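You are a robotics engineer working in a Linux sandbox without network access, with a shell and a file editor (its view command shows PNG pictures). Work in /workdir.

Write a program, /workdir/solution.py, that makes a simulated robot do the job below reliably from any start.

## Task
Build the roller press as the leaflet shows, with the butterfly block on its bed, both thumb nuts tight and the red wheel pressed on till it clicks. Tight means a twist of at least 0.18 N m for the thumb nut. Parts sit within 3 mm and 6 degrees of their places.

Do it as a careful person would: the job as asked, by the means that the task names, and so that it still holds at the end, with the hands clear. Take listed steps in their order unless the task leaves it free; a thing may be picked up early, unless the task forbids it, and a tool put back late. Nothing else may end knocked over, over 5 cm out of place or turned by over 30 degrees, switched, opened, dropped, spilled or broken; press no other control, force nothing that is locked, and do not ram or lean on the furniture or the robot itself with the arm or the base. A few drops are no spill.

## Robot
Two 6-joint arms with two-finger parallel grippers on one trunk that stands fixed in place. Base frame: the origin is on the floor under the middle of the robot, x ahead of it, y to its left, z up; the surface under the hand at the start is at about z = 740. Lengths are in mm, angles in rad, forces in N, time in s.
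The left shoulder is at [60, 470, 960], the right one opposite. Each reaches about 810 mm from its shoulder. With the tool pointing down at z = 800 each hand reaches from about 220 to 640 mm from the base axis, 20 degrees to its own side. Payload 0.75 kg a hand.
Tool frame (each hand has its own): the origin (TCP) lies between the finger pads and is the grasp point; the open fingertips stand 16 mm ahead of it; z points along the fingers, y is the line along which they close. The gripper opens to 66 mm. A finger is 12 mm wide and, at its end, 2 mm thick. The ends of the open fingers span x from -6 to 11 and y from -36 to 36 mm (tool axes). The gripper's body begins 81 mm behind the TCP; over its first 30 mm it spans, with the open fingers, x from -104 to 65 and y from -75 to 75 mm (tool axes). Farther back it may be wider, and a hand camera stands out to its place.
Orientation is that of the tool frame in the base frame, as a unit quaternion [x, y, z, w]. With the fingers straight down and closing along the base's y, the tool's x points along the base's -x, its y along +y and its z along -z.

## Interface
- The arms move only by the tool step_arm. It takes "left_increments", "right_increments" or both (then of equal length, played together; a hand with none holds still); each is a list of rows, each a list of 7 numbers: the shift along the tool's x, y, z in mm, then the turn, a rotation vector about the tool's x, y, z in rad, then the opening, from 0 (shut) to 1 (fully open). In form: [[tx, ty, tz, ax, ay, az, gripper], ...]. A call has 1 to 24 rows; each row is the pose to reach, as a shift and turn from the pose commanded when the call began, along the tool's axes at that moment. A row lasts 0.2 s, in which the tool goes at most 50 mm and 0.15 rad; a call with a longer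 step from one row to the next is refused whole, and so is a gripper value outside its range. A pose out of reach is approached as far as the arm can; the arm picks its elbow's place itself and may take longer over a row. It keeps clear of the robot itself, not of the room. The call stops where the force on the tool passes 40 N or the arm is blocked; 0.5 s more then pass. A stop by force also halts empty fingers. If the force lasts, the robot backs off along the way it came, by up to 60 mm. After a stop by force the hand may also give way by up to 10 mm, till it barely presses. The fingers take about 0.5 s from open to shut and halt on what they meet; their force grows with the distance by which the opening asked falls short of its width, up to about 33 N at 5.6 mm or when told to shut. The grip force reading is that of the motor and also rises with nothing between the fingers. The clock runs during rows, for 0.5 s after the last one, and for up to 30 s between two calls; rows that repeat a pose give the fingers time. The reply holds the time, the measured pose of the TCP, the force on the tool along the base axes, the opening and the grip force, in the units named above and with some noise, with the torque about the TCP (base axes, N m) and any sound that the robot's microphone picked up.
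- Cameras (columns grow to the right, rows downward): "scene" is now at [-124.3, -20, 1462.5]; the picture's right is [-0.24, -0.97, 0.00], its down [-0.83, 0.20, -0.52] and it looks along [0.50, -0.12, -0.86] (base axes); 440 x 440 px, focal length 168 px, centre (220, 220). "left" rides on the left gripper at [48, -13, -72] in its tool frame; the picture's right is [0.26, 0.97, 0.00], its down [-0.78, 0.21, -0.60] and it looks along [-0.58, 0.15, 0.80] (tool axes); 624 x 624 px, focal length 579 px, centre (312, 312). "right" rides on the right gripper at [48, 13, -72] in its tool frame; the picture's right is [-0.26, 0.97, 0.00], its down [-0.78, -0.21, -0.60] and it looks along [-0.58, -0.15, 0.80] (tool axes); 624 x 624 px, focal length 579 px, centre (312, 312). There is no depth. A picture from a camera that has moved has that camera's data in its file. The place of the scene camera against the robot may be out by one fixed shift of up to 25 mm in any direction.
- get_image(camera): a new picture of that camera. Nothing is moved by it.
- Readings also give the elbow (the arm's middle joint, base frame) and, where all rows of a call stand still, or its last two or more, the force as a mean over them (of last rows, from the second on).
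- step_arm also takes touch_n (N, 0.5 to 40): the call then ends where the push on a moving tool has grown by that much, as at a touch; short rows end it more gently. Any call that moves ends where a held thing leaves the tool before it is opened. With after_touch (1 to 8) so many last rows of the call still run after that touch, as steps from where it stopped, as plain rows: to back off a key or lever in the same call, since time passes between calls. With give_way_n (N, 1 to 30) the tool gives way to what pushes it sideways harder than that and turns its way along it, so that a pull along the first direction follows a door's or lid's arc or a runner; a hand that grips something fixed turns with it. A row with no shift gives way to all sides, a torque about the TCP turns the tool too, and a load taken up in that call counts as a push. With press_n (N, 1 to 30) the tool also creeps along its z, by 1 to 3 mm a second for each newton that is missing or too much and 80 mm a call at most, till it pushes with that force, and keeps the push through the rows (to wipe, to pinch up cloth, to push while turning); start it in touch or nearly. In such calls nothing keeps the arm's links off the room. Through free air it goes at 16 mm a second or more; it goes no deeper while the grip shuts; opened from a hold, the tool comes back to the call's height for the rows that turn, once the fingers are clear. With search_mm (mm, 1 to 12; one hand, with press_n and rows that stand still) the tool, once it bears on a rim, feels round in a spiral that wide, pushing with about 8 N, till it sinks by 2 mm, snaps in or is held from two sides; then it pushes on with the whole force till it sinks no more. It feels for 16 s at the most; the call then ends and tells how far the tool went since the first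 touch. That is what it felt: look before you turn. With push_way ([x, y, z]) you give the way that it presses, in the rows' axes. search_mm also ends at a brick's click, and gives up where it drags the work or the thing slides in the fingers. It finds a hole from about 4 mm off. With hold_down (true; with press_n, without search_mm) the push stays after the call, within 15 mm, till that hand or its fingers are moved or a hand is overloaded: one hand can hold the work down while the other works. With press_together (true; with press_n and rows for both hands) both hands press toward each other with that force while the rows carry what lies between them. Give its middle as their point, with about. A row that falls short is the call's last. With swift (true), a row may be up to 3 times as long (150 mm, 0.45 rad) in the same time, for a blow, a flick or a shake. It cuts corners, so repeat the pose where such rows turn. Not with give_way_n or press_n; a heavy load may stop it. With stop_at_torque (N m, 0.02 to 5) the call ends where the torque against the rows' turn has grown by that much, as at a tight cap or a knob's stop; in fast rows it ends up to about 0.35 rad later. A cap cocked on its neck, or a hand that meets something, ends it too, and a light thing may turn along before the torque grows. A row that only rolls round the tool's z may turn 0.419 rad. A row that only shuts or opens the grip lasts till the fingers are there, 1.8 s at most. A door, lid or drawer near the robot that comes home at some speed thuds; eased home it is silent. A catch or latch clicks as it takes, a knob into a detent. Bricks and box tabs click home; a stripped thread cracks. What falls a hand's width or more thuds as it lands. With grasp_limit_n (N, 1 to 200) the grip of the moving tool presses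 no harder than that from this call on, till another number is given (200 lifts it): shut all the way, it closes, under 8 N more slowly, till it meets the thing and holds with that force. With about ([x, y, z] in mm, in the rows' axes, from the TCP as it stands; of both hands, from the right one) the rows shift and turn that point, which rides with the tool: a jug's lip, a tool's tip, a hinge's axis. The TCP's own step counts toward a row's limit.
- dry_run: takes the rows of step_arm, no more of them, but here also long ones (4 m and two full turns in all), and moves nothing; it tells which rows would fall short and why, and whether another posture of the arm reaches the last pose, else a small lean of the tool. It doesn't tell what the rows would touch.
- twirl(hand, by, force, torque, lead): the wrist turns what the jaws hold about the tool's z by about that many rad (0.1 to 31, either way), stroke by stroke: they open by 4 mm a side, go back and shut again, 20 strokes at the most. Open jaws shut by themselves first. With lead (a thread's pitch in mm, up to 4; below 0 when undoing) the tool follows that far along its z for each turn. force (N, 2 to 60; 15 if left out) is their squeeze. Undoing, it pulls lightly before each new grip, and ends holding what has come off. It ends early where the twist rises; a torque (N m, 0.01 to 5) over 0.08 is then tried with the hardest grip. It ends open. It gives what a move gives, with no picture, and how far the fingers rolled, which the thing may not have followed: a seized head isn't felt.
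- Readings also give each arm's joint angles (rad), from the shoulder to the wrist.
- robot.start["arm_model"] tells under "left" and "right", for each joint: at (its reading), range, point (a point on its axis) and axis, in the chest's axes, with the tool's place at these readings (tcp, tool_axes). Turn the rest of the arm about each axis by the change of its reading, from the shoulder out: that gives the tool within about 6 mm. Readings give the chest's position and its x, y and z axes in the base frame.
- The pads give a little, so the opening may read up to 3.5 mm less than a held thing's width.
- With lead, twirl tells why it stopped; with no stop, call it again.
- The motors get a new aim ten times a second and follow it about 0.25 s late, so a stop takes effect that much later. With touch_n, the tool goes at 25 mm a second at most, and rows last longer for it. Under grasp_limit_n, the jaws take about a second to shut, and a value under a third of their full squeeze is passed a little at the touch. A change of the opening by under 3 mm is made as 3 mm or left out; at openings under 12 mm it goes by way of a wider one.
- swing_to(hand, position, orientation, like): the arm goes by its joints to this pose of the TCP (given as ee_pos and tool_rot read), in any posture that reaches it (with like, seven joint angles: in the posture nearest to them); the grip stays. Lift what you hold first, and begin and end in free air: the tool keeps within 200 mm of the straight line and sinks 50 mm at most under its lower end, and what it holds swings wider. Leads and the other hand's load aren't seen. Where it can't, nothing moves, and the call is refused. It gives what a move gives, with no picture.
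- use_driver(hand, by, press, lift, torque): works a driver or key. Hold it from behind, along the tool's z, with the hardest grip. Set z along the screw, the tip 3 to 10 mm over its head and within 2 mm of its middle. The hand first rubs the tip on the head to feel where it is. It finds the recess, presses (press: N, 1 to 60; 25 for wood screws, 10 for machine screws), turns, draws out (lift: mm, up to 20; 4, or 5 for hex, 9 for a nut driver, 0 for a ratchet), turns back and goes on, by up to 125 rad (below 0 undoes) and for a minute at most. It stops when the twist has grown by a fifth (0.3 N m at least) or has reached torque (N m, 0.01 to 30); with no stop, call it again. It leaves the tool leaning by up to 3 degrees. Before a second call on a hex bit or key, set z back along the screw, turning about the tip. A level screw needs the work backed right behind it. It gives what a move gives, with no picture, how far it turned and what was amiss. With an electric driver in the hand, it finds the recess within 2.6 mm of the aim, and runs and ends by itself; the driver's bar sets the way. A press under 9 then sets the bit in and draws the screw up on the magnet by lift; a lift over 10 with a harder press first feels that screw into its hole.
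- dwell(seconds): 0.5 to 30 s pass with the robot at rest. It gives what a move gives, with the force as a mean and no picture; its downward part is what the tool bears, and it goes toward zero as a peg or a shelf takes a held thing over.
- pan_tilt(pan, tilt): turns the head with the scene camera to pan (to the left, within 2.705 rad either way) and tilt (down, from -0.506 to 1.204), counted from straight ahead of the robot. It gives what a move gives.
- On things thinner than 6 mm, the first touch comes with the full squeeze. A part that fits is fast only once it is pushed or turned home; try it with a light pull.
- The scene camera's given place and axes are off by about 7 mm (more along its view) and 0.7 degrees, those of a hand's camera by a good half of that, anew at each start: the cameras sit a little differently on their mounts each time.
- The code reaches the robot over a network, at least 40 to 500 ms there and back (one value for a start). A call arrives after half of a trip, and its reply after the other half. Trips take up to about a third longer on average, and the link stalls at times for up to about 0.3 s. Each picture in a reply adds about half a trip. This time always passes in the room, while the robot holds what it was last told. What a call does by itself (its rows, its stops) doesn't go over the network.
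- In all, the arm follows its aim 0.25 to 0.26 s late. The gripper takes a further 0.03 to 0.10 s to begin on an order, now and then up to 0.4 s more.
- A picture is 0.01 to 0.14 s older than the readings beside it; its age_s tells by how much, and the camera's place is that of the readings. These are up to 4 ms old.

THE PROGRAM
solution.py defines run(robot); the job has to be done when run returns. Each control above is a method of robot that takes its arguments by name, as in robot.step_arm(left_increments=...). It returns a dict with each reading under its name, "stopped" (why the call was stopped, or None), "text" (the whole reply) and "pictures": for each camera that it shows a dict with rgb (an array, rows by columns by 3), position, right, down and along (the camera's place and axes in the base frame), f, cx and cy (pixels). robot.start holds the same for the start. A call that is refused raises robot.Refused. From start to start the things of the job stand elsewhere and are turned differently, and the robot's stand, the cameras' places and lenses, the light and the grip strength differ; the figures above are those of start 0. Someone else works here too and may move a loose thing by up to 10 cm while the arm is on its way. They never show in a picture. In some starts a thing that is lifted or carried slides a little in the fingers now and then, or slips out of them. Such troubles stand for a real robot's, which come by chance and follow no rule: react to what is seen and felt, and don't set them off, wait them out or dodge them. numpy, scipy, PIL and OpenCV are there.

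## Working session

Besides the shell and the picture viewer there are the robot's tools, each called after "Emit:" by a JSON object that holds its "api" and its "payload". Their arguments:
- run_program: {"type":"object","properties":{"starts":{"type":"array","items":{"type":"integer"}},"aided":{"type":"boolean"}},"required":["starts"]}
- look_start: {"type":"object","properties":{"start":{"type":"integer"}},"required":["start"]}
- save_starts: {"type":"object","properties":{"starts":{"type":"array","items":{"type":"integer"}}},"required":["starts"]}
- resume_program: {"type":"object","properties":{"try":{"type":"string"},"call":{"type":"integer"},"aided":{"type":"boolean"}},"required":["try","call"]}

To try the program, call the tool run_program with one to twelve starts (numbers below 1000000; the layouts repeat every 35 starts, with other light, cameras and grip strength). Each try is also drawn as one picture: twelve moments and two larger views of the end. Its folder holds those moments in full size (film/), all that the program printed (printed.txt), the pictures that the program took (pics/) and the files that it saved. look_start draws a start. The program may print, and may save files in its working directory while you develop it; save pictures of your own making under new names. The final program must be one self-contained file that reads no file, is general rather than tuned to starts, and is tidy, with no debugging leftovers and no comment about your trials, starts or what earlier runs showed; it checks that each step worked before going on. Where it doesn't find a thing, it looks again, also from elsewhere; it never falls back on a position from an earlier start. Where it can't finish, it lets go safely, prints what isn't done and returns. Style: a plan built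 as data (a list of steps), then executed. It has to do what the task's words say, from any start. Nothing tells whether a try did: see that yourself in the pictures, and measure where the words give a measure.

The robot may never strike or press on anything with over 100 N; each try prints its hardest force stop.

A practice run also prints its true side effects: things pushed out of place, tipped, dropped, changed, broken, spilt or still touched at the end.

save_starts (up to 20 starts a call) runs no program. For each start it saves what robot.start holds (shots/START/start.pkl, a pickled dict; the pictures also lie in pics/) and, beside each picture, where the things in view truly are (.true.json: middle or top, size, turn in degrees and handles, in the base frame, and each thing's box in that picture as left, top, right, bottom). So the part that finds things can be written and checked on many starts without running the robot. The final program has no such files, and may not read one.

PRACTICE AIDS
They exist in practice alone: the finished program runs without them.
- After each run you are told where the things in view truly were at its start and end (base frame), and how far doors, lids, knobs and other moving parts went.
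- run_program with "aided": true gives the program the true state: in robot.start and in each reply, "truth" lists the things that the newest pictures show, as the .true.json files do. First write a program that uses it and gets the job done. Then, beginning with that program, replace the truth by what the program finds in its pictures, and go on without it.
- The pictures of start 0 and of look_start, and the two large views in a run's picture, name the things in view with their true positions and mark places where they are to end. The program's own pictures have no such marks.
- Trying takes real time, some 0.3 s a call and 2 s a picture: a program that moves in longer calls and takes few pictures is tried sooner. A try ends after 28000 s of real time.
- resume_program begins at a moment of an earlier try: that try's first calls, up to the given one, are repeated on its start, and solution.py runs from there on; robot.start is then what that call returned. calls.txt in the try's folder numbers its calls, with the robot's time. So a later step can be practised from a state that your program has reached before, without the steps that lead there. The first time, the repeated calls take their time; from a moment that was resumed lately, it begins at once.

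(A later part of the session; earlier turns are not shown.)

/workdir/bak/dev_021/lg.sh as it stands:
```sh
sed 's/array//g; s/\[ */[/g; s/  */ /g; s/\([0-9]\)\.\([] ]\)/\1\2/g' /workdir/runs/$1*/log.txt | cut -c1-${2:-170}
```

```bash
cd /workdir/dev; cat world.py scout.py
```

```text
from sight import *
from arm import *

TABLE = 740.0
ROBOT_PLATE = Solid([box(-400, 188, -900, 900, 600, 850)], 25)
FINGER = Solid(finger_pieces(), 2.5)
PALMS = {"left": Solid(palm_pieces(-1)), "right": Solid(palm_pieces(1)), "either": Solid(palm_pieces(-1, 1))}
FOREARM = Solid([prism(circle(38, n=8), 2, -20, 320)])
UPPER_ARM = Solid([np.vstack([box(-30, 30, -45, 45, 0, 10), box(-30, 90, -45, 45, 290, 335)])])


def hand_solids(tool, opening, name="either"):
    side = pose((0, opening / 2, 0))
    return [(FINGER, tool @ side), (FINGER, tool @ np.diag([1.0, -1, 1, 1]) @ side), (PALMS[name], tool)]


def arm_solids(arm, q=None):
    frames = arm.frames(arm.q if q is None else q)
    return hand_solids(frames[-1] @ arm.slack.value, arm.width, arm.name) + [(FOREARM, frames[2]), (UPPER_ARM, frames[1])]


def upright_cov(T, mm, degrees):
    """A doubt given along the room's axes, in the axes of the pose T."""
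    A = adjoint(pose(R=T[:3, :3].T))
    return A @ np.diag(spread(mm, degrees) ** 2) @ A.T


def grip_cov(T, mm, degrees):
    """A doubt given about the fingers' pads, in the axes of a thing that has the pose T in the hand."""
    A = adjoint(inv(T) @ PAD)
    return A @ np.diag(spread(mm, degrees) ** 2) @ A.T


class Thing:
    """A thing whose pose is known relative to what carries it: the table, a hand or the base."""

    def __init__(self, kind, belief, T, cov):
        self.kind, self.shape, self.belief = kind, kind.shape, belief
        self.carrier, self.place = None, belief.add(T, cov)
        self.credit, self.way_out = 0.0, np.array(UP)
        self.width = self.opening = OPEN

    def pose(self):
        return self.place.value if self.carrier is None else self.carrier.pose() @ self.place.value

    def middle(self):
        return apply(self.pose(), self.shape.middle)

    def doubt(self):
        J = np.zeros((6, len(self.belief.cov))) if self.carrier is None else self.carrier.doubt()
        J[:, self.place.at] += adjoint(self.pose())
        return J

    def relative(self, frame):
        """How this thing moves against another thing or a hand with each unknown, in its own axes."""
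        return adjoint(inv(self.pose())) @ (self.doubt() - (0 if frame is None else frame.doubt()))

    def hand_to(self, carrier):
        T = self.pose()
        self.belief.rebase(self.place, self.relative(carrier))
        self.carrier, self.place.value = carrier, T if carrier is None else inv(carrier.pose()) @ T

    def turn(self, twin):
        """Counts the thing as turned in a way that leaves it looking the same."""
        J = np.zeros((6, len(self.belief.cov)))
        J[:, self.place.at] = adjoint(inv(twin))
        self.belief.rebase(self.place, J)
        self.place.value = self.place.value @ twin

    def unsettle(self, mm, degrees):
        self.belief.loosen(self.place, upright_cov(self.pose(), mm, degrees))

    def slide(self, mm, degrees):
        """Adds doubt as to how a thing sits between the fingers."""
        self.belief.loosen(self.place, grip_cov(self.place.value, (mm, 0.4, mm), (0.6, degrees, 0.6)))

    def pin(self, frame, local, sigma):
        """Takes in that the thing has this pose in the frame, give or take sigma along its own axes."""
        error = untwist(inv(self.pose()) @ (local if frame is None else frame.pose() @ local))
        self.belief.impose(self.relative(frame), error, sigma)

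    def lay_flat(self):
        T = self.pose()
        level = pose((*T[:2, 3], TABLE + 2 * (self.kind is BASE)), rot("z", yaw_of(T)))
        self.pin(None, level, spread((1e3, 1e3, 0.3), (0.05, 0.05, 1e3)))


class World:
    """The things on the table, as the pictures show them."""

    def __init__(self, belief, arms):
        self.belief, self.arms, self.things = belief, arms, []
        self.missed, self.stands, self.snags = {}, [], []

    def of(self, kind):
        """The things of a kind, the best attested first."""
        return sorted((thing for thing in self.things if thing.kind is kind), key=lambda thing: -thing.credit)[:kind.count]

    def real(self):
        return [thing for thing in self.things if thing in self.of(thing.kind)]

    def picture(self, data, eye):
        back = inv(eye.camera())
        covers = [(ROBOT_PLATE, back, 0)]
        for arm in self.arms:
            J = adjoint(inv(arm.tool())) @ (arm.doubt() - eye.camera_doubt(eye.q))
            unsure = min(np.sqrt(np.trace((J @ self.belief.cov @ J.T)[:3, :3])), 10)
            covers += [(solid, back @ T, 0.5 + unsure) for solid, T in arm_solids(arm)[:2 if arm is eye else 5]]
        return Picture(data, eye, covers)

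    def blockers(self, picture, but=None):
        back = inv(picture.pose())
        others = [thing for thing in self.real() if thing is not but and thing.kind is not BOARD and thing.credit > 0.3]
        return picture.covers + [(thing.shape, back @ thing.pose(), 0.15) for thing in others]

    def sight_doubt(self, picture, thing):
        J = adjoint(inv(thing.pose())) @ (thing.doubt() - picture.eye.camera_doubt(picture.q))
        return J, J @ self.belief.cov @ J.T

    def fit(self, picture, thing, more=0):
        cov = self.sight_doubt(picture, thing)[1] + 3 * self.floor(picture, thing) + more
        known = thing.carrier is not None or thing.credit > 1
        return picture.fit(thing.shape, inv(picture.pose()) @ thing.pose(), cov, self.blockers(picture, thing), known=known)

    def learn(self, picture, thing, fit):
        J = self.sight_doubt(picture, thing)[0]
        trusted = thing.kind is BASE or thing.credit > 0.55 and not thing.kind.fixed
        self.belief.measure(J, fit.pull, fit.information, self.floor(picture, thing), None if trusted else thing.place)

    def floor(self, picture, thing):
        """How finely a pose can be told from a picture at best."""
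        ray = apply(inv(thing.pose()), picture.pose()[:3, 3]) - thing.shape.middle
        mm = 0.25 * np.linalg.norm(ray) / picture.f + 2 * thing.kind.fixed
        cov = np.diag(spread(mm, 0.05 + 30 * mm / thing.shape.radius) ** 2)
        cov[:3, :3] += np.outer(ray, ray) * max(0.15 / thing.shape.radius, 0.005 * (thing.kind is not BASE)) ** 2
        A = adjoint(pose(thing.shape.middle))
        return A @ cov @ A.T

    def match(self, picture, thing):
        """Fits a thing to a picture, also where it has shifted, and learns from the fit if it is a good one."""
        fit = self.fit(picture, thing)
        if fit and fit.share > (0.12 if thing.kind is BASE else 0.3) and (fit.quality < 0.65 or fit.surprise > 25):
            if thing.carrier is picture.eye:
                fit = self.fit_slid(picture, thing, fit) or fit
            elif thing.carrier not in self.arms:
                fit = self.fit_shoved(picture, thing, fit) or fit
        if fit and thing.kind is BASE and thing.credit > 1 and fit.share > 0.25 and fit.edges < 0.3:
            self.retrieve(picture, thing)
        elif fit and fit.good:
            self.learn(picture, thing, fit)
        return fit

    def fit_shoved(self, picture, thing, fit):
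        """A clearly better fit, if there is one, of a thing that may have been shoved a little."""
        wide = self.fit(picture, thing, upright_cov(thing.pose(), 6, 4))
        if wide is None or wide.verdict < max(fit.verdict + 0.12, 0.15):
            return None
        thing.unsettle(6, 4)
        return wide

    def retrieve(self, picture, base):
        """Seeks the base round about where it was, after it has been pushed far."""
        C, before = picture.pose(), base.pose()
        ray = apply(inv(C) @ before, BASE.patch)
        for fit in contenders(picture, BASE, [ray / ray[2]], picture.covers):
            if fit.edges > 0.5 and (C @ fit.T)[:3, 0] @ before[:3, 0] > 0:
                self.settle(picture, base, fit)
                base.lay_flat()
                base.credit = 2
                return

    def fit_slid(self, picture, thing, fit):
        """A clearly better fit, if there is one, of a thing that may have swung or slid between the fingers."""
        tool, hold, blockers = thing.carrier.tool(), thing.place.value, self.blockers(picture, thing)
        hand, cov = inv(picture.pose()) @ tool, self.sight_doubt(picture, thing)[1] + self.floor(picture, thing)
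        guesses = [shifted(hold, -by * tool[2, :3] * (1, 0, 1)) for by in (0, 5, 10, 15)]
        guesses += [PAD @ pose(R=rot("y", angle)) @ inv(PAD) @ hold for angle in (-40, -25, -12, 12, 25, 40)]
        fits = [picture.fit(thing.shape, hand @ T, cov + grip_cov(T, (3, 0.5, 3), (0.5, 5, 0.5)), blockers, known=True) for T in guesses]
        best = max(filter(None, fits), key=lambda fit: fit.quality * min(fit.share, 0.5), default=None)
        if best is None or best.quality < max(0.48, fit.verdict + 0.6):
            return None
        change = untwist(inv(hand @ PAD) @ best.T @ inv(hold) @ PAD) * (1, 0, 1, 0, 1, 0)
        thing.place.value = PAD @ twist(change) @ inv(PAD) @ hold
        thing.slide(2, 3)
        return self.fit(picture, thing)

    def match_fingers(self, picture):
        """Learns from the hand's own fingertips how its camera sits. False if they are not made out."""
        arm, floor = picture.eye, np.diag(spread(0.15, 0.2) ** 2)
        tips = Shape(mirrored([finger_pieces()[0] + (0, arm.width / 2, 0)], 1), ["black"], step=1)
        J = adjoint(inv(arm.tool())) @ (arm.doubt() - arm.camera_doubt(arm.q))
        cov, T = J @ self.belief.cov @ J.T + floor, inv(arm.lens.value)
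        fits = [picture.fit(tips, T, cov, [], shifted(T, by)) for by in [(0, 0, 0), *4 * np.eye(3), *-4 * np.eye(3)]]
        fit = max(filter(None, fits), key=lambda fit: fit.edges, default=None)
        if fit is None or fit.edges < 0.6:
            return False
        self.belief.measure(J, fit.pull, fit.information, floor)
        return True

    def examine(self, picture, thing):
        """Fits a loose thing, and tries whether it lies in another way than was thought."""
        fit = self.match(picture, thing)
        doubtful = fit and fit.share > 0.6 and fit.quality < (0.7 if thing.kind.rocks else 0.4)
        if doubtful and thing.credit <= 1 and not thing.kind.fixed:
            fit = self.challenge(picture, thing, fit)
        if fit and fit.good and thing.kind is WHEEL:
            self.find_hole(picture, thing)
        return fit

    def find_hole(self, picture, wheel):
        """Tells the wheel's two faces apart by the dark hole in one of them."""
        T = inv(picture.pose()) @ wheel.pose()
        facing = unit(inv(T)[:3, 3])[0]
        rings = apply(T, flat(np.vstack([circle(1.8, n=8), circle(9, n=8)]), 0, 9 * np.sign(facing)))
        if abs(facing) > 0.25 and picture.shows(rings, self.blockers(picture, wheel)).all():
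            x, y = picture.pixels(rings).round().astype(int).T
            inner, outer = np.median(picture.rgb[y, x, 0].reshape(2, 8), axis=1)
            if (inner < 0.8 * outer) != (facing < 0):
                wheel.turn(pose(R=rot("z", 180)))

    def review(self, picture):
        """Checks the loose things against a picture and forgets those that have gone."""
        for thing in sorted(self.things, key=lambda thing: -thing.credit * thing.shape.radius):
            if thing.carrier is None:
                fit = self.examine(picture, thing)
                if fit and fit.share > 0.35 and thing.credit <= 1:
                    thing.credit = min(thing.credit + fit.share * fit.verdict, 1)
                if thing.credit < 0:
                    self.forget(thing)
                elif any(other.credit >= thing.credit for other in self.rivals(thing.kind, thing.pose()) if other is not thing):
                    self.things.remove(thing)

    def rivals(self, kind, T):
        return [thing for thing in self.things if thing.kind.fixed == kind.fixed and clash(thing, kind, T)]

    def forget(self, thing):
        self.things.remove(thing)
        self.missed[thing.kind] = np.append(thing.middle()[:2], TABLE)

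    def middle(self):
        """The middle of the work area, between the two boards."""
        marks = [board.middle()[:2] - (0, np.copysign(280, board.middle()[1])) for board in self.of(BOARD)]
        marks = marks or [base.middle()[:2] for base in self.of(BASE)] or [self.arms[0].shoulder[:2, 3] * (1, 0) + (400, 0)]
        return np.mean(marks, axis=0)

    def on_table(self, point):
        behind = [apply(inv(leaflet.pose()), point) for leaflet in self.of(LEAFLET)]
        return 200 < point[0] < 950 and abs(point[1]) < 750 and not any(x > -10 and abs(y) < 220 for x, y, _ in behind)

    def search(self, picture, kind, tries=8):
        """Looks all over a picture for things of a kind that are not known yet."""
        C, blockers = picture.pose(), self.blockers(picture)

        def wanted(ray):
            point = meets(C, ray, kind.height)
            return self.on_table(point) and picture.shows(apply(inv(C), [point]), [(solid, T, 2) for solid, T, _ in blockers])[0]

        reach = np.linalg.norm(meets(C, np.array([0, 0, 1]), kind.height) - C[:3, 3])
        rays = itertools.islice(picture.blobs(kind.paint, kind.girth * picture.f / reach, wanted), tries)
        for fit in contenders(picture, kind, rays, blockers):
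            if fit.share > 0.45 and fit.quality > 0.5 and self.on_table(apply(C @ fit.T, kind.shape.middle)):
                self.adopt(picture, kind, fit)

    def challenge(self, picture, thing, fit):
        """Tries whether a loose thing lies in quite another way than was thought; gives the better fit."""
        ray = apply(inv(picture.pose()) @ thing.pose(), thing.kind.patch)
        for rival in contenders(picture, thing.kind, [ray / ray[2]], self.blockers(picture, thing))[:1]:
            unlike = min(shape_gap(thing.shape, rival.T @ twin, fit.T) for twin in thing.kind.twins) > 0.22
            if unlike and rival.quality > max(fit.quality + 0.05, 0.5):
                self.settle(picture, thing, rival)
                return rival
        return fit

    def settle(self, picture, thing, fit):
        """Forgets where a thing was, and takes it to rest on the table as the fit has it."""
        T = picture.pose() @ fit.T
        rest = shifted(T, (0, 0, TABLE + thing.kind.rise(T) - apply(T, thing.shape.middle)[2]))
        thing.carrier, thing.place.value = None, rest
        self.belief.loosen(thing.place, upright_cov(T, (60, 60, 5), 20), keep=0)
        fit.pull = fit.information @ untwist(inv(rest) @ T)
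        thing.credit = 0.0
        self.learn(picture, thing, fit)
        thing.credit = fit.share * fit.verdict
        if thing.kind is BOARD:
            thing.lay_flat()

    def adopt(self, picture, kind, fit):
        """Takes a find for a thing, unless a better one fills that space."""
        T, credit = picture.pose() @ fit.T, fit.share * fit.verdict
        rivals = self.rivals(kind, T)
        if any(thing.credit >= credit for thing in rivals):
            return
        thing = Thing(kind, self.belief, T, np.zeros(6))
        self.settle(picture, thing, fit)
        self.things = [other for other in self.things if other not in rivals] + [thing]
        if kind is WHEEL:
            self.find_hole(picture, thing)


def meets(camera, ray, height):
    """Where a camera's ray comes down to a height over the table."""
    way = camera[:3, :3] @ ray
    return camera[:3, 3] + way * (TABLE + height - camera[2, 3]) / min(way[2], -0.05)


def contenders(picture, kind, rays, blockers):
    """The fits of a kind that rests on the table near these rays, the best first."""
    C, shape, guesses, fits = picture.pose(), kind.shape, [], []
    for ray in rays:
        patches = [apply(T, kind.patch) for T in kind.stances]
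        poses = inv(C) @ [shifted(T, meets(C, ray, patch[2]) - patch) for T, patch in zip(kind.stances, patches)]
        guesses += picture.scan(shape, poses, [1 if T[2, 2] > 0.8 else 0.85 for T in kind.stances])
    guesses = [T for score, T in sorted(guesses, key=lambda guess: -guess[0])[:4 + 3 * kind.count] if score > 0.12]
    guesses += [T @ pose(R=rot("z", 180)) for T in guesses[:2] if not (kind.same_turned or kind.fixed or kind is NUT)]
    for T in guesses:
        middle = apply(T, shape.middle)
        T = shifted(C @ T, meets(C, middle, kind.rise(C @ T)) - apply(C, middle))
        cov = upright_cov(T, 4 + shape.radius / 25, (8, 8, 8) if kind.rocks else (2.5, 2.5, 6))
        fits.append(picture.fit(shape, inv(C) @ T, cov, blockers))
    return sorted(filter(None, fits), key=lambda fit: -fit.share * fit.verdict)


def clash(thing, kind, T):
    """Whether a thing of this kind at T would stand in much the same place as the thing."""
    A = inv(thing.pose()) @ T
    if kind.fixed:
        return kind is thing.kind and np.linalg.norm(A[:2, 3]) < 260
    inside = [(a.distance(apply(M, b.spots)) < 2).mean() for a, b, M in ((thing.shape, kind.shape, A), (kind.shape, thing.shape, inv(A)))]
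    return max(inside) > 0.25
from layout import *
from body import *


class Scout:
    """Takes the arms about safely and finds things with their cameras."""

    def __init__(self, robot):
        self.robot, self.body = robot, Body(robot)
        self.belief = self.body.belief
        self.world, self.head = World(self.belief, self.body.arms), Head(self.belief, robot.start)
        self.dice, self.intent = np.random.default_rng(0), []
        self.lenses = {arm: Picture(robot.start["pictures"][arm.name], arm, []) for arm in self.body.arms}

    def look(self, eye):
        return self.world.picture(self.robot.get_image(camera=eye.name)["pictures"][eye.name], eye)

    def held(self, arm):
        return [thing for thing in self.world.things if thing.carrier is arm]

    def room(self, arm, also=()):
        return room_in(self.world, *self.held(arm), also=arm_solids(self.body.other(arm)) + list(also))

    def travel(self, arm, q):
        """Takes an arm to a posture by a clear path. False if there is none."""
        paths = route(arm, q, self.room(arm), self.held(arm))
        for path, speed in zip(paths or (), (18, 32, 14)):
            if len(path):
                self.body.follow(arm, path, speed)
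        return paths is not None

    def go(self, arm, q):
        """Takes an arm to a posture; the other arm makes way if need be, unless its hand is busy."""
        if np.isnan(q).any():
            raise Trouble(f"a pose is out of the {arm.name} arm's reach")
        other = self.body.other(arm)
        busy = other.opening < OPEN
        stays = busy or Room(arm_solids(other)).gap(movers(arm, q, self.held(arm)), 70) >= 70
        if not (stays and self.travel(arm, q) or not busy and self.park(other) and self.travel(arm, q)):
            raise Trouble(f"no clear path for the {arm.name} arm")

    def park(self, arm):
        return abs(arm.q - parked(arm)).max() < 0.1 or self.travel(arm, parked(arm))

    def sight(self, arm, camera, points, blockers):
        """Which points an arm's camera would show from a pose."""
        back = inv(camera)
        fingers = [(solid, T, 2) for solid, T in hand_solids(inv(arm.lens.value), arm.width)[:2]]
        return self.lenses[arm].shows(apply(back, points), fingers + [(solid, back @ T, 1) for solid, T in blockers])

    def visit(self, arm, choices, also=()):
        """Takes an arm to the first of some postures that is clear, also of the solids given. False if none is."""
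        room = self.room(arm, also)
        for q in choices:
            if room.gap(movers(arm, q, self.held(arm)), 25) >= 25 and self.travel(arm, q):
                self.body.relax(arm)
                return True
        return False

    def face(self, arm, focus, subjects, also=(), bearings=range(-60, 61, 15), slopes=(25, 35, 45, 55), distances=(230, 280, 330, 390)):
        """Turns an arm's camera on the focus from where it best shows the subjects' edges near there."""
        q, cameras = views(arm, focus, bearings, slopes, distances)
        standing = [(thing.shape, thing.pose()) for thing in self.world.real() if thing.carrier not in self.body.arms]
        blockers = [(shape, T) for shape, T in standing if np.linalg.norm(apply(T, shape.middle) - focus) < 200]
        blockers += [(ROBOT_PLATE, np.eye(4)), *also]
        worth = np.array([1 / np.linalg.norm(camera[:3, 3] - focus) for camera in cameras]) * np.exp(-0.3 * abs(q - arm.q).max(1))
        for shape, T in subjects:
            points = apply(T, shape.probes)
            points = points[np.argsort(np.linalg.norm(points - focus, axis=1))[:300]][::4]
            others = [(solid, P) for solid, P in blockers if not np.allclose(P, T)]
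            worth *= [self.sight(arm, camera, points, others).mean() + 0.02 for camera in cameras]
        return self.visit(arm, q[np.argsort(-worth)], also)

    def study(self, eye, kinds=PARTS):
        """Takes a picture, checks the known things against it and seeks those that are missing."""
        picture = self.look(eye)
        self.world.review(picture)
        for kind in kinds:
            if sum(thing.credit > 0.6 for thing in self.world.of(kind)) < kind.count:
                self.world.search(picture, kind)

    def get_bearings(self):
        """Finds the base and its surroundings, and learns from it how the arms and cameras truly sit."""
        for arm in self.body.arms:
            self.body.regain(arm)
            self.body.follow(arm, [parked(arm)])
            self.world.match_fingers(self.look(arm))
        self.study(self.head, (LEAFLET, BASE, BOARD))
        base = self.find(BASE)
        base.lay_flat()
        for arm in self.body.arms:
            for bearing in (-35, 0, 35):
                if self.face(arm, base.middle(), [(base.shape, base.pose())], bearings=(bearing - 10, bearing, bearing + 10),
                             slopes=(40, 50, 60), distances=(300, 360)):
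                    self.study(arm, (BOARD,))
            self.park(arm)

    def sweep(self, kinds, done, near=None, most=24):
        """Looks over the table from one place after another, first near a point if given, till done() holds."""
        if done():
            return True
        x, y = self.world.middle()
        grid = np.array([(a, b, TABLE + 15) for a in np.arange(x - 170, x + 330, 40) for b in np.arange(y - 520, y + 460, 40)])
        grid = grid[[self.world.on_table(point) for point in grid]]
        need = np.where(grid[:, 0] < x + 160, 1, 0.3)
        if near is not None:
            need = 0.02 * need + np.exp(-(np.linalg.norm(grid - near, axis=1) / 90) ** 2)
        options = []
        for arm in self.body.arms:
            for focus in self.dice.permutation(grid)[::5]:
                for q, camera in zip(*views(arm, focus, (-30, 0, 30), (50, 65, 80), (320,))):
                    close = np.linalg.norm(grid - camera[:3, 3], axis=1) < 430
                    options.append((arm, q, close & self.sight(arm, camera, grid, [])))
        for _ in range(most):
            if done():
                return True
            options.sort(key=lambda option: -(option[2] @ need) * np.exp(-0.15 * abs(option[1] - option[0].q).max()))
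            while options and not self.visit(options[0][0], [options[0][1]]):
                options.pop(0)
            if options:
                arm, _, shown = options.pop(0)
                self.study(arm, kinds)
                known = [(thing.shape, thing.pose()) for thing in self.world.real() if not thing.kind.fixed]
                camera = arm.camera()
                screens = [(solid, T) for solid, T in known if solid.radius > 22]
                clear = self.sight(arm, camera, grid, screens) | np.any([solid.distance(apply(inv(T), grid)) < 5 for solid, T in known], axis=0)
                need *= np.where(shown, np.where(clear, 0.3, 0.7), 1)
        return done()

    def loose(self, kind, credit=0.25):
        return [thing for thing in self.world.of(kind) if thing.carrier is None and thing.credit > credit]

    def recount(self):
        """Looks round the places where things have gone missing."""
        for kind, near in list(self.world.missed.items()):
            if kind in PARTS:
                self.sweep([kind], lambda: sum(thing.credit > 0.3 for thing in self.world.of(kind)) == kind.count, near, 10)
        self.world.missed = {}

    def find(self, kind):
        """A loose thing of a kind; if none is known, it is looked for."""
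        if not self.sweep([kind], lambda: self.loose(kind)):
            raise Trouble(f"no {kind.name} is to be seen")
        return self.loose(kind)[0]

    def survey(self):
        kinds = (*PARTS, BOARD)
        self.sweep(kinds, lambda: all(len(self.loose(kind, 0.4)) == kind.count for kind in kinds), most=20)
        self.world.missed = {}
        self.world.stands = [apply(thing.pose(), thing.shape.corners) for thing in self.world.real()
                             if thing.kind in (CHEEK, REST, DRIVE, ROLLER, WHEEL, BED, BRIDGE)]
```

```bash
cd /workdir/dev; cat x_dev.py x_spy.py x_try.py off.py lg.sh tr.py sum.py; ls ../runs | tail -12
```

```text
import os, re, sys, time, pickle, io, base64, zlib, traceback
from PIL import Image
np.set_printoptions(precision=2, suppress=True, linewidth=200)
cv2.setNumThreads(1)
G_ = globals()
def _names():
    out = {}
    for k, v in list(G_.items()):
        if isinstance(v, (Kind, Solid)) or (isinstance(v, type) and v.__module__ == Kind.__module__): out[id(v)] = k
        if isinstance(v, Kind): out[id(v.shape)] = k + '.shape'
    return out
def dumps(obj, robot):
    N = _names(); N[id(robot)] = 'ROBOT'; f = io.BytesIO(); p = pickle.Pickler(f)
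    p.persistent_id = lambda o: N.get(id(o))
    class P(pickle.Pickler):
        def persistent_id(self, o): return N.get(id(o))
    P(f).dump(obj); return f.getvalue()
def loads(b, robot):
    class U(pickle.Unpickler):
        def persistent_load(self, k): return robot if k == 'ROBOT' else eval(k, G_)
    return U(io.BytesIO(b)).load()
class Spy:
    """Counts calls and logs them."""
    def __init__(self, robot, n=0):
        self.r, self.n, self.start, self.Refused, self.truth, self.clock = robot, n, robot.start, robot.Refused, robot.start.get('truth'), 0
        self.f, self.seen = open('log.txt', 'w'), set()
    def log(self, *a): print(f'[{self.n} {self.clock:.0f}]', *a, file=self.f, flush=True)
    def __getattr__(self, name):
        def call(**k):
            self.n += 1
            r = getattr(self.r, name)(**k)
            self.clock = r.get('clock', self.clock)
            if name == 'get_image': self.truth = r.get('truth')
            odd = [l for l in r['text'].split('\n') if l.strip() and not l.startswith(('left_', 'right_', 'chest', 'head', 'clock')) and 'joints allow' not in l]
            if name != 'get_image' and (r.get('stopped') or [l for l in odd if re.sub(r'[-\d.]+', '', l) not in self.seen or re.search('click|thud|crack|reach|left the', l)] or name == 'twirl'):
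                self.log(name, {a: b for a, b in k.items() if name == 'twirl'}, 'STOP:' + str(r['stopped']) if r.get('stopped') else '', '|'.join(odd))
                self.seen |= {re.sub(r'[-\d.]+', '', l) for l in odd}
            return r
        return call
def overlay(w, pic, name, things=None):
    im = cv2.resize(pic.rgb, None, fx=1.5, fy=1.5, interpolation=cv2.INTER_CUBIC)
    for t in things or [t for t in w.real() if t.kind is not BOARD]:
        u = pic.edge_lines(t.shape, inv(pic.pose()) @ t.pose(), w.blockers(pic, t), 400)[0]
        for p in (u + .5) * 1.5 - .5: cv2.circle(im, tuple((p * 16).astype(int)), 12, (255, 0, 255), -1, cv2.LINE_AA, 4)
    Image.fromarray(im if pic.eye.name == 'scene' else im[::-1, ::-1]).save(name + '.jpg', quality=88)
def say(*a): SPY.log(*a)
def ypr(T): return Rotation.from_matrix(T[:3, :3]).as_euler('xyz', True)
def six(T): return np.r_[T[:3, 3], ypr(T)].round(1)
def spy_on(cls, name, after=None, before=None):
    f = getattr(cls, name)
    def g(self, *a, **k):
        if before: before(self, *a, **k)
        r = f(self, *a, **k)
        if after: after(self, r, *a, **k)
        return r
    setattr(cls, name, g)
def begin(robot, make):
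    global SPY, JOB
    if 'STATE' in G_:
        SPY = Spy(robot, STATE_N); JOB = loads(open(STATE, 'rb').read(), SPY)
    else:
        SPY = Spy(robot); JOB = make(SPY)
    return JOB
def checkpoint(tag):
    open(f'cp_{SPY.n}.pkl', 'wb').write(dumps(JOB, SPY)); say('CHECKPOINT', tag, f'cpu {time.process_time():.0f}')
def f1(v): return ' '.join(f'{x:.1f}' for x in np.ravel(v))
def cur():
    return getattr(JOB, 'step', None)
def rel(t):
    st = cur()
    if st is not None and st.thing is t and np.linalg.norm((JOB.target(st) - t.pose())[:3, 3]) < 110: return 'off ' + f1(six(inv(JOB.target(st)) @ t.pose()))
    return f1(six(t.pose()))
def _watch(self, eye, *things):
    picture = self.look(eye); fits = []
    for t in things:
        fits.append(self.world.match(picture, t))
    overlay(self.world, picture, f'o{SPY.n:04d}', list(things))
    say('  see', eye.name[0], ' | '.join(f'{t.kind.name[:5]} ' + (f'e{f.edges*100:.0f} p{f.paint*100:.0f} s{f.share*100:.0f} u{f.surprise:.0f}' if f else 'none') for t, f in zip(things, fits)), rel(things[-1]))
    if SPY.truth:
        with open('truth.txt', 'a') as f: print(SPY.n, [(t['name'], t['centre'], t.get('yaw'), t.get('tilt')) for t in SPY.truth], file=f)
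    return fits[-1]
Hands.watch = _watch
spy_on(World, 'review', after=lambda w, r, p: overlay(w, p, f'o{SPY.n:04d}'))
def _exam(w, f, p, t):
    if sys._getframe(2).f_code.co_name != 'review':
        overlay(w, p, f'o{SPY.n:04d}', [t]); say('  exam', t.kind.name, f'e{f.edges*100:.0f} p{f.paint*100:.0f} s{f.share*100:.0f} u{f.surprise:.0f}' if f else 'none', rel(t))
spy_on(World, 'examine', after=_exam)
spy_on(World, 'forget', before=lambda w, t: say('FORGET', t.kind.name, f1(t.middle())))
spy_on(World, 'fit_slid', after=lambda w, r, p, t, f: r and say('  SLID', f'{f.quality:.2f}->{r.quality:.2f}'))
spy_on(World, 'fit_shoved', after=lambda w, r, p, t, f: r and t.credit > 1 and say('  SHOVED', t.kind.name, f'{f.quality:.2f}->{r.quality:.2f}'))
def state(a): return f'{[rel(t) for t in JOB.held(a)]} F {f1(a.force)} w {a.width}'
spy_on(Hands, 'release', before=lambda s, a, *r: say('release', state(a)))
spy_on(Body, 'advance', after=lambda b, r, a, p, t, *x, **k: say('   adv', state(a) if JOB.held(a) else f1(t - apply(a.tool(), p))))
spy_on(Job, 'site_base', after=lambda s, r: (say('SITED', f1(six(s.base.pose())), 'for', f1(six(s.site))), checkpoint('sited')))
spy_on(Scout, 'survey', after=lambda s, r: say('SURVEY', [(k.name, len(s.loose(k, .4))) for k in (*PARTS, BOARD) if len(s.loose(k, .4)) != k.count]))
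def _sent(b, r, aims, **k):
    with open('motors.txt', 'a') as f:
        for a in aims: print(SPY.n, int(a.name == 'left'), *a.q, *a.aim, *a.way, *b.reply[a.name + '_ft_force'], *b.reply[a.name + '_torque'], a.width, file=f)
spy_on(Body, 'send', after=_sent)
def _trouble(self, *a): say('TROUBLE', *a); Exception.__init__(self, *a)
Trouble.__init__ = _trouble
START = int((re.findall(r'start(\d+)', os.getcwd()) or [0])[-1])

def lean(T): return round(np.degrees(np.arccos(-T[2, 2])))
spy_on(Hands, 'clasp', before=lambda s, a, t, b, k: say('take', a.name, t.kind.name, 'lean', lean(b.tools[k]), 'w', b.options[k][0].width, f1(six(t.pose()))), after=lambda s, r, a, t, b, k: say('  took', a.width, f1(six(inv(a.tool()) @ t.pose() @ r))))
spy_on(Job, 'bring', after=lambda s, r, st, out, *a, **k: say(f'   bring {out}', state(st.thing.carrier)))
spy_on(Job, 'attend', after=lambda s, r, st, out: say('  attend eyes', len(s.eyes), 'q', f1(st.thing.carrier.q)))
spy_on(Job, 'enter', after=lambda s, r, st, a: say('  ENTERED' if r else '  not in', st.kind.name, f1(a)))
spy_on(World, 'retrieve', after=lambda w, r, p, b: say('RETRIEVE', f1(six(b.pose()))))
def tool_off(a): return f1(six(inv(JOB.target(cur())) @ a.tool() @ PAD))
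spy_on(Body, 'orbit', after=lambda b, r, a, x, w: say(f'    roll {x:.2f} q {a.q[5]:.3f} tw {a.twist:.3f} w {a.width} F', f1(a.force), '|', tool_off(a)))
spy_on(Job, 'wind_on', after=lambda s, r, st, a: say('  TIGHT' if r else '  stroke'))
def _strive(b, r, aims):
    if len(aims) > 1 and cur() is not None and cur().kind is WHEEL: say('   push', *[f'{a.name[0]} F {f1(a.force @ JOB.base.pose()[:3, :3])} at {tool_off(a)} w {a.width}' for a in aims])
spy_on(Body, 'strive', after=_strive)
def _fit(s, st): s.step = st; say('STEP', s.steps.index(st), st.kind.name)
spy_on(Job, 'fit', before=_fit, after=lambda s, r, st: (say('DONE', st.kind.name, rel(st.thing)), checkpoint(st.kind.name)))
spy_on(Job, 'behold', after=lambda s, r, st: say('BEHOLD', r, len(s.eyes)))
for name in ('screw', 'press_on'): spy_on(Job, name, before=lambda s, st: checkpoint('before ' + st.ending))
START = int((re.findall(r'start(\d+)', os.getcwd()) or [0])[-1])
LIMIT = 2400
def run(robot):
    S = begin(robot, Job)
    plan = plan_for(S)
    try:
        S.at = getattr(S, 'at', -1) + 0
        for S.at in range(max(S.at, 0), len(plan)):
            if SPY.clock > LIMIT or not S.persist(*plan[S.at][1:], tries=4): say('GIVE UP'); break
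        else: S.at += 1
        S.persist(S.stand_clear, tries=2)
    except Exception: say(traceback.format_exc()); print(traceback.format_exc()[-300:])
    print('left:', len(plan) - S.at, plan[S.at][0] if S.at < len(plan) else '')
"""Offline: exec the current dev build and load a checkpoint:  exec(open('off.py').read()); S=load('018',125)"""
import glob,os,sys
os.environ["OPENBLAS_NUM_THREADS"]="1"
import build as _b
_b.build('geo belief arm body shape parts sight world reach layout scout hands job x_dev'.split(),out='/tmp/off_sol.py')
exec(compile(open('/tmp/off_sol.py').read(),'/tmp/off_sol.py','exec'))
def load(run,n,robot=None): return loads(open(glob.glob(f'/workdir/runs/{run}/cp_{n}.pkl')[0],'rb').read(),robot)
# lg.sh RUN_startN 'from-pattern' 'to-pattern' [grep -v pattern] [lines]
awk "/$2/{f=1} f{print} f&&/${3:-ZZZZ}/{exit}" /workdir/runs/$1/log.txt | grep -v "${4:-ZZZZ}" | sed "s/; the commanded.*measured one//g; s/\['//; s/'\]//; s/-0\.0\b/0/g; s/ 0\.0/ 0/g; s/  */ /g" | cut -c1-${W:-150} | head -${5:-60}
"""tr.py RUN_startN pattern calls..: true places in the base's frame."""
import sys,numpy as np
run,pat=sys.argv[1:3];want=set(map(int,sys.argv[3:]));base=None
for l in open(f'/workdir/runs/{run}/truth.txt'):
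    n,r=l.split(' ',1);T=eval(r)
    base=next((t for t in T if t[0]=='press base'),base)
    if base and (int(n) in want or not want):
        a=np.radians(base[2]);R=np.array([[np.cos(a),np.sin(a),0],[-np.sin(a),np.cos(a),0],[0,0,1]])
        print(n,'base',base[1][:2],base[2],[(t[0][:9],(R@(np.array(t[1])-[*base[1][:2],742])).round(1).tolist(),None if t[2] is None else round((t[2]-base[2]+180)%360-180),t[3]) for t in T if any(p in t[0] for p in pat.split(',')) and np.linalg.norm(np.subtract(t[1],base[1]))<150])
"""sum.py RUN [starts]: one token per event"""
import sys,glob,re
for f in sorted(glob.glob(f'/workdir/runs/{sys.argv[1]}_start*/log.txt'),key=lambda f:int(re.findall(r'start(\d+)',f)[0])):
    n=re.findall(r'start(\d+)',f)[0]
    if sys.argv[2:] and n not in sys.argv[2:]: continue
    o=[]
    for l in open(f):
        m=re.match(r'\[(\d+) (\d+)\] *(.*)',l)
        if not m: o.append('EXC' if l.startswith(('Type','Value','Index','Attr','Key','Name','numpy')) else '');continue
        c,t,x=m.groups();w=x.split()
        if w[0]=='STEP': o.append(f'\n  {c}:{w[2][:5]}{w[1]}' if len(sys.argv)>2 else f'|{w[2][:3]}{w[1]} ')
        elif w[0]=='take': o.append(w[1][0])
        elif w[0]=='adv' and 'off' in x: o.append('a')
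        elif w[0]=='TIGHT': o.append('T')
        elif w[0]=='RETRIEVE': o.append('R')
        elif w[0]=='CONFIRM': o.append(' ?')
        elif 'click' in x: o.append('K')
        elif w[0]=='stroke': o.append('s')
        elif w[0]=='ENTERED': o.append('+')
        elif w[0]=='SLID': o.append('S')
        elif w[0]=='SHOVED': o.append('^'+w[1][:2])
        elif w[0]=='FORGET': o.append('F')
        elif w[0]=='TROUBLE': o.append(f'!{c}')
        elif w[0]=='DONE': v=[float(a) for a in w[-6:]];o.append('(%.1f %.1f %.1f)'%tuple(v[:3]) if max(map(abs,v[:3]))>1.2 else '')
        elif w[0]=='SITED': o.append(f'@{t}')
        elif w[0]=='SURVEY': o.append(x[7:] if len(x)>10 else '')
    print(n,''.join(o),f'T{t}')
027_start33
027_start5
027_start7
027_start8
028_start0
028_start11
028_start18
028_start2
028_start26
028_start30
028_start7
028_start8
```

```bash
cd /workdir/dev; W=200 sh lg.sh 028_start30 'STEP 15' 'ZZZ' '' 110
```

```text
[1087 1888] STEP 15 wheel
[1087 1888] take right wheel lean 18 w 49 379.1 54.3 770.2 0 0.4 -90.4
[1094 1910] exam wheel e69 p100 s100 u4 379.0 54.3 770.3 0 0.3 -90.4
[1096 1912] see r wheel e54 p99 s100 u1 379.0 54.3 770.3 0 0.3 -90.4
[1099 1917] took 49.0 -1.1 -1.1 0.4 -0.1 0 -0.3
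[1101 1919] see r wheel e54 p99 s100 u0 378.7 52.8 789.2 -45.5 -0.3 -90.6
[1106 1933] see r wheel e54 p87 s100 u0 off 27.9 -0.6 3.5 -0.3 -0.6 0.1
[1109 1940] see l base e79 p98 s31 u5 | drive e70 p91 s40 u14 | wheel e75 p78 s81 u4 off 28.9 0.8 4.0 -0.3 -0.5 0
[1110 1940] see r base e89 p70 s2 u1 | drive e71 p100 s9 u9 | wheel e51 p87 s100 u0 off 29.0 -0.4 3.3 -0.3 -0.5 -0.1
[1110 1940] attend eyes 2 q 0.4 1.1 1.0 1.1 1.4 -0.5
[1111 1944] bring 19 off 19.5 -0.4 -2.1 -0.2 0.1 -0.4 F 10.7 4.1 -5.1 w 49.0
[1112 1944] see l base e79 p98 s31 u4 | drive e66 p90 s41 u9 | wheel e76 p71 s88 u2 off 19.6 -0.5 -2.1 -0.2 0.4 -0.5
[1113 1944] see r base e86 p70 s7 u1 | drive e91 p100 s9 u2 | wheel e52 p80 s100 u0 off 19.5 -0.4 -2.1 -0.2 0.4 -0.5
[1114 1946] bring 17 off 18.1 0.4 0.7 0 0 -0.3 F 11.2 4.9 -5.5 w 49.0
[1115 1946] see l base e79 p100 s30 u1 | drive e67 p89 s41 u4 | wheel e75 p72 s89 u1 off 18.2 0.4 0.8 -0.1 0.1 -0.3
[1116 1946] see r base e70 p100 s7 u4 | drive e91 p80 s10 u1 | wheel e52 p80 s100 u0 off 18.2 0.2 0.7 0 0 -0.3
[1117 1949] adv off 0.9 -0.1 -0.1 -0.1 -0.4 -0.1 F 9.8 4.0 -5.1 w 49.0
[1118 1949] see l base e79 p96 s30 u0 | drive e69 p95 s34 u3 | wheel e69 p81 s78 u1 off 0.7 3.6 1.5 -0.1 -0.7 1.9
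[1119 1949] see r base e80 p70 s9 u4 | drive e70 p100 s10 u15 | wheel e50 p77 s92 u1 off 0.9 0.4 -0.3 -0.3 -0.1 1.3
[1119 1949] ENTERED wheel 0 0 0
[1119 1949] CHECKPOINT before press_on cpu 170
[1120 1952] TROUBLE no way to grip the bridge
[1121 1953] push l F -0.3 -0.8 -2.0 at -32.2 156.4 72.0 171.7 27.7 88.8 w 65.9 r F 0.9 0 -0.4 at -0.3 1.9 -0.9 119.8 -5.0 -170.0 w 49.0
[1121 1953] release off 0.8 0.7 0 -0.2 -0.3 1.4 F 0.8 0.3 -0.4 w 49.0
[1125 1960] STEP 15 wheel
[1131 1972] see l base e74 p95 s28 u1 | drive e75 p73 s25 u3 | wheel e68 p95 s96 u1 off 0.6 0.8 0.2 -0.2 -0.9 0.7
[1132 1972] see r base e80 p91 s29 u1 | drive e58 p92 s37 u16 | wheel e76 p85 s95 u2 off 0.7 0.9 0.1 -0.2 -0.5 0.3
[1132 1972] BEHOLD False 2
[1132 1972] take right wheel lean 36 w 49 437.2 -97.5 789.3 0.3 -0.2 18.9
[1135 1980] see r wheel e58 p99 s100 u2 off 0.7 0.9 0.2 -0.2 -0.4 0.3
[1137 1982] see r wheel e64 p100 s100 u3 off 0.6 0.9 0.2 -0.2 -0.4 0.4
[1139 1985] adv 2.2 0.5 1.1
[1141 1988] took 49.0 -2.0 0.2 -1.6 0.2 -1.0 -0.4
[1144 1992] see l base e77 p100 s31 u3 | drive e63 p95 s35 u7 | wheel e58 p77 s70 u3 off 0.9 1.0 1.0 0 -0.4 0.1
[1145 1992] see r base e74 p73 s13 u5 | drive e93 p100 s7 u6 | wheel e61 p100 s95 u2 off 1.0 0.1 0.4 -0.2 -0.3 -0.3
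[1145 1992] attend eyes 2 q 0.5 1.0 0.9 0.6 1.5 0
[1145 1992] CHECKPOINT before press_on cpu 173
[1146 1994] TROUBLE no way to grip the bridge
[1147 1996] push l F -1.3 3.1 -3.0 at -23.9 106.4 66.2 174.7 18.0 88.5 w 65.9 r F -1.1 0.3 -0.1 at -1.4 1.7 -1.6 148.4 -18.0 -169.7 w 49.0
[1147 1996] release off 1.2 0.2 0.8 -0.2 -0.3 -0.3 F -1.1 -0.1 -0.1 w 49.0
[1151 2001] STEP 15 wheel
[1158 2015] see l base e85 p97 s24 u0 | drive e75 p93 s22 u4 | wheel e69 p80 s96 u2 off -0.4 1.9 1.8 -0.2 -0.4 0.9
[1159 2015] see r base e73 p88 s28 u1 | drive e77 p98 s26 u13 | wheel e73 p74 s96 u1 off -0.4 0.1 0 -0.2 -0.1 0.2
[1159 2015] BEHOLD False 2
[1159 2015] take right wheel lean 10 w 49 436.4 -97.9 789.3 0.3 0 19.1
[1163 2029] see r wheel e61 p99 s100 u4 off -0.4 0.1 0 -0.2 0 0.2
[1165 2031] see r wheel e67 p97 s100 u11 off -0.4 0.1 0.1 -0.2 0 0.2
[1168 2036] took 48.2 0.3 0.3 0 -0.1 0.2 0.3
[1171 2043] see l base e72 p92 s34 u3 | drive none | wheel e70 p70 s51 u2 off 0.9 1.2 1.1 0.2 -0.1 0.2
[1172 2043] see r base e68 p89 s17 u2 | drive e69 p70 s17 u7 | wheel e54 p95 s100 u2 off 1.2 0.6 0.8 -0.1 0 0.5
[1172 2043] attend eyes 2 q 0.7 0.9 1.0 0.1 1.4 -2.8
[1172 2043] CHECKPOINT before press_on cpu 175
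[1173 2045] TROUBLE no way to grip the bridge
[1174 2046] push l F -0.6 0.9 -1.2 at -78.6 145.0 65.1 172.0 27.1 103.2 w 65.9 r F -2.4 -1.1 -1.3 at 0.6 0.9 -0.5 -180.0 10.1 0.5 w 48.2
[1174 2046] release off 1.5 0.8 1.2 0 0 0.5 F -1.9 -1.8 -1.3 w 48.2
[1178 2052] STEP 15 wheel
[1185 2065] see l base e79 p95 s33 u1 | drive e80 p93 s19 u2 | wheel e78 p82 s94 u2 off 0.5 -1.0 -1.1 0 0.7 0.1
[1186 2065] see r base e75 p86 s20 u5 | drive e61 p94 s25 u3 | wheel e78 p70 s95 u1 off 0.8 -0.1 -0.5 0 0.3 0.6
[1186 2065] BEHOLD False 2
[1186 2065] take left wheel lean 62 w 49 437.3 -97.1 789.2 0.4 0.1 20.6
[1189 2074] see l wheel e66 p97 s100 u3 off 0.8 -0.1 -0.5 0 0.2 0.6
[1191 2076] see l wheel e62 p94 s95 u1 off 0.7 -0.1 -0.5 0 0.2 0.6
[1194 2081] took 49.0 0 1.2 -0.4 0.2 -0.1 0.2
[1197 2085] see r base e78 p88 s25 u2 | drive e58 p97 s37 u7 | wheel e64 p70 s81 u1 off 0.6 -0.7 1.1 0.1 -0.1 0.5
[1198 2085] see l base e77 p100 s13 u4 | drive e82 p100 s8 u3 | wheel e49 p93 s94 u1 off 0.7 -0.1 0.6 0.2 0 0.5
[1198 2085] attend eyes 2 q -0.8 1.1 1.1 -1.4 0.7 0.1
[1198 2085] CHECKPOINT before press_on cpu 178
[1199 2088] take right bridge lean 0 w 50 346.2 -130.8 849.6 -0.1 0 19.5
[1202 2094] see r bridg e84 p99 s44 u12 345.8 -130.5 849.6 -0.1 -0.1 19.6
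[1204 2096] see r bridg e88 p99 s46 u0 345.7 -130.5 849.7 0 -0.1 19.6
[1207 2101] took 49.7 -1.7 -0.4 -1.2 0.1 -0.3 -0.2
[1208 2103] push l F 4.4 -2.3 -0.4 at -5.2 -2.0 0.1 -118.4 -10.5 162.1 w 49.0 r F -0.5 0 8.8 at -98.0 0.8 65.9 -179.5 -0.3 179.6 w 49.7
[1209 2105] push l F 10.7 -3.9 0.1 at -5.9 -0.9 -1.0 -117.8 -11.4 162.1 w 49.0 r F -3.1 -0.2 11.4 at -98.0 1.0 65.9 -179.5 -0.3 179.5 w 49.7
[1210 2107] step_arm {} heard: snap
[1210 2107] push l F 16.2 -9.8 -0.7 at -7.4 -0.4 -1.3 -117.6 -11.9 162.0 w 49.0 r F -10.7 -1.7 15.2 at -98.0 1.2 65.8 -179.6 -0.2 179.6 w 49.7
[1211 2108] step_arm {} STOP:stopped in row 3 (left hand): the arm was blocked
[1211 2108] TROUBLE stopped in row 3 (left hand): the arm was blocked
[1211 2108] GIVE UP
[1212 2110] push l F 3.2 -8.8 -9.4 at -7.0 1.0 0.2 -117.4 -11.4 161.7 w 49.0 r F -0.7 0.8 -6.8 at -98.1 1.2 65.8 -179.6 -0.2 179.7 w 49.7
[1212 2110] release off -7.2 3.2 1.4 -0.5 1.7 -0.9 F 5.9 -7.3 -9.4 w 49.0
[1216 2116] release [] F 0.2 0.3 -7.8 w 49.7
```

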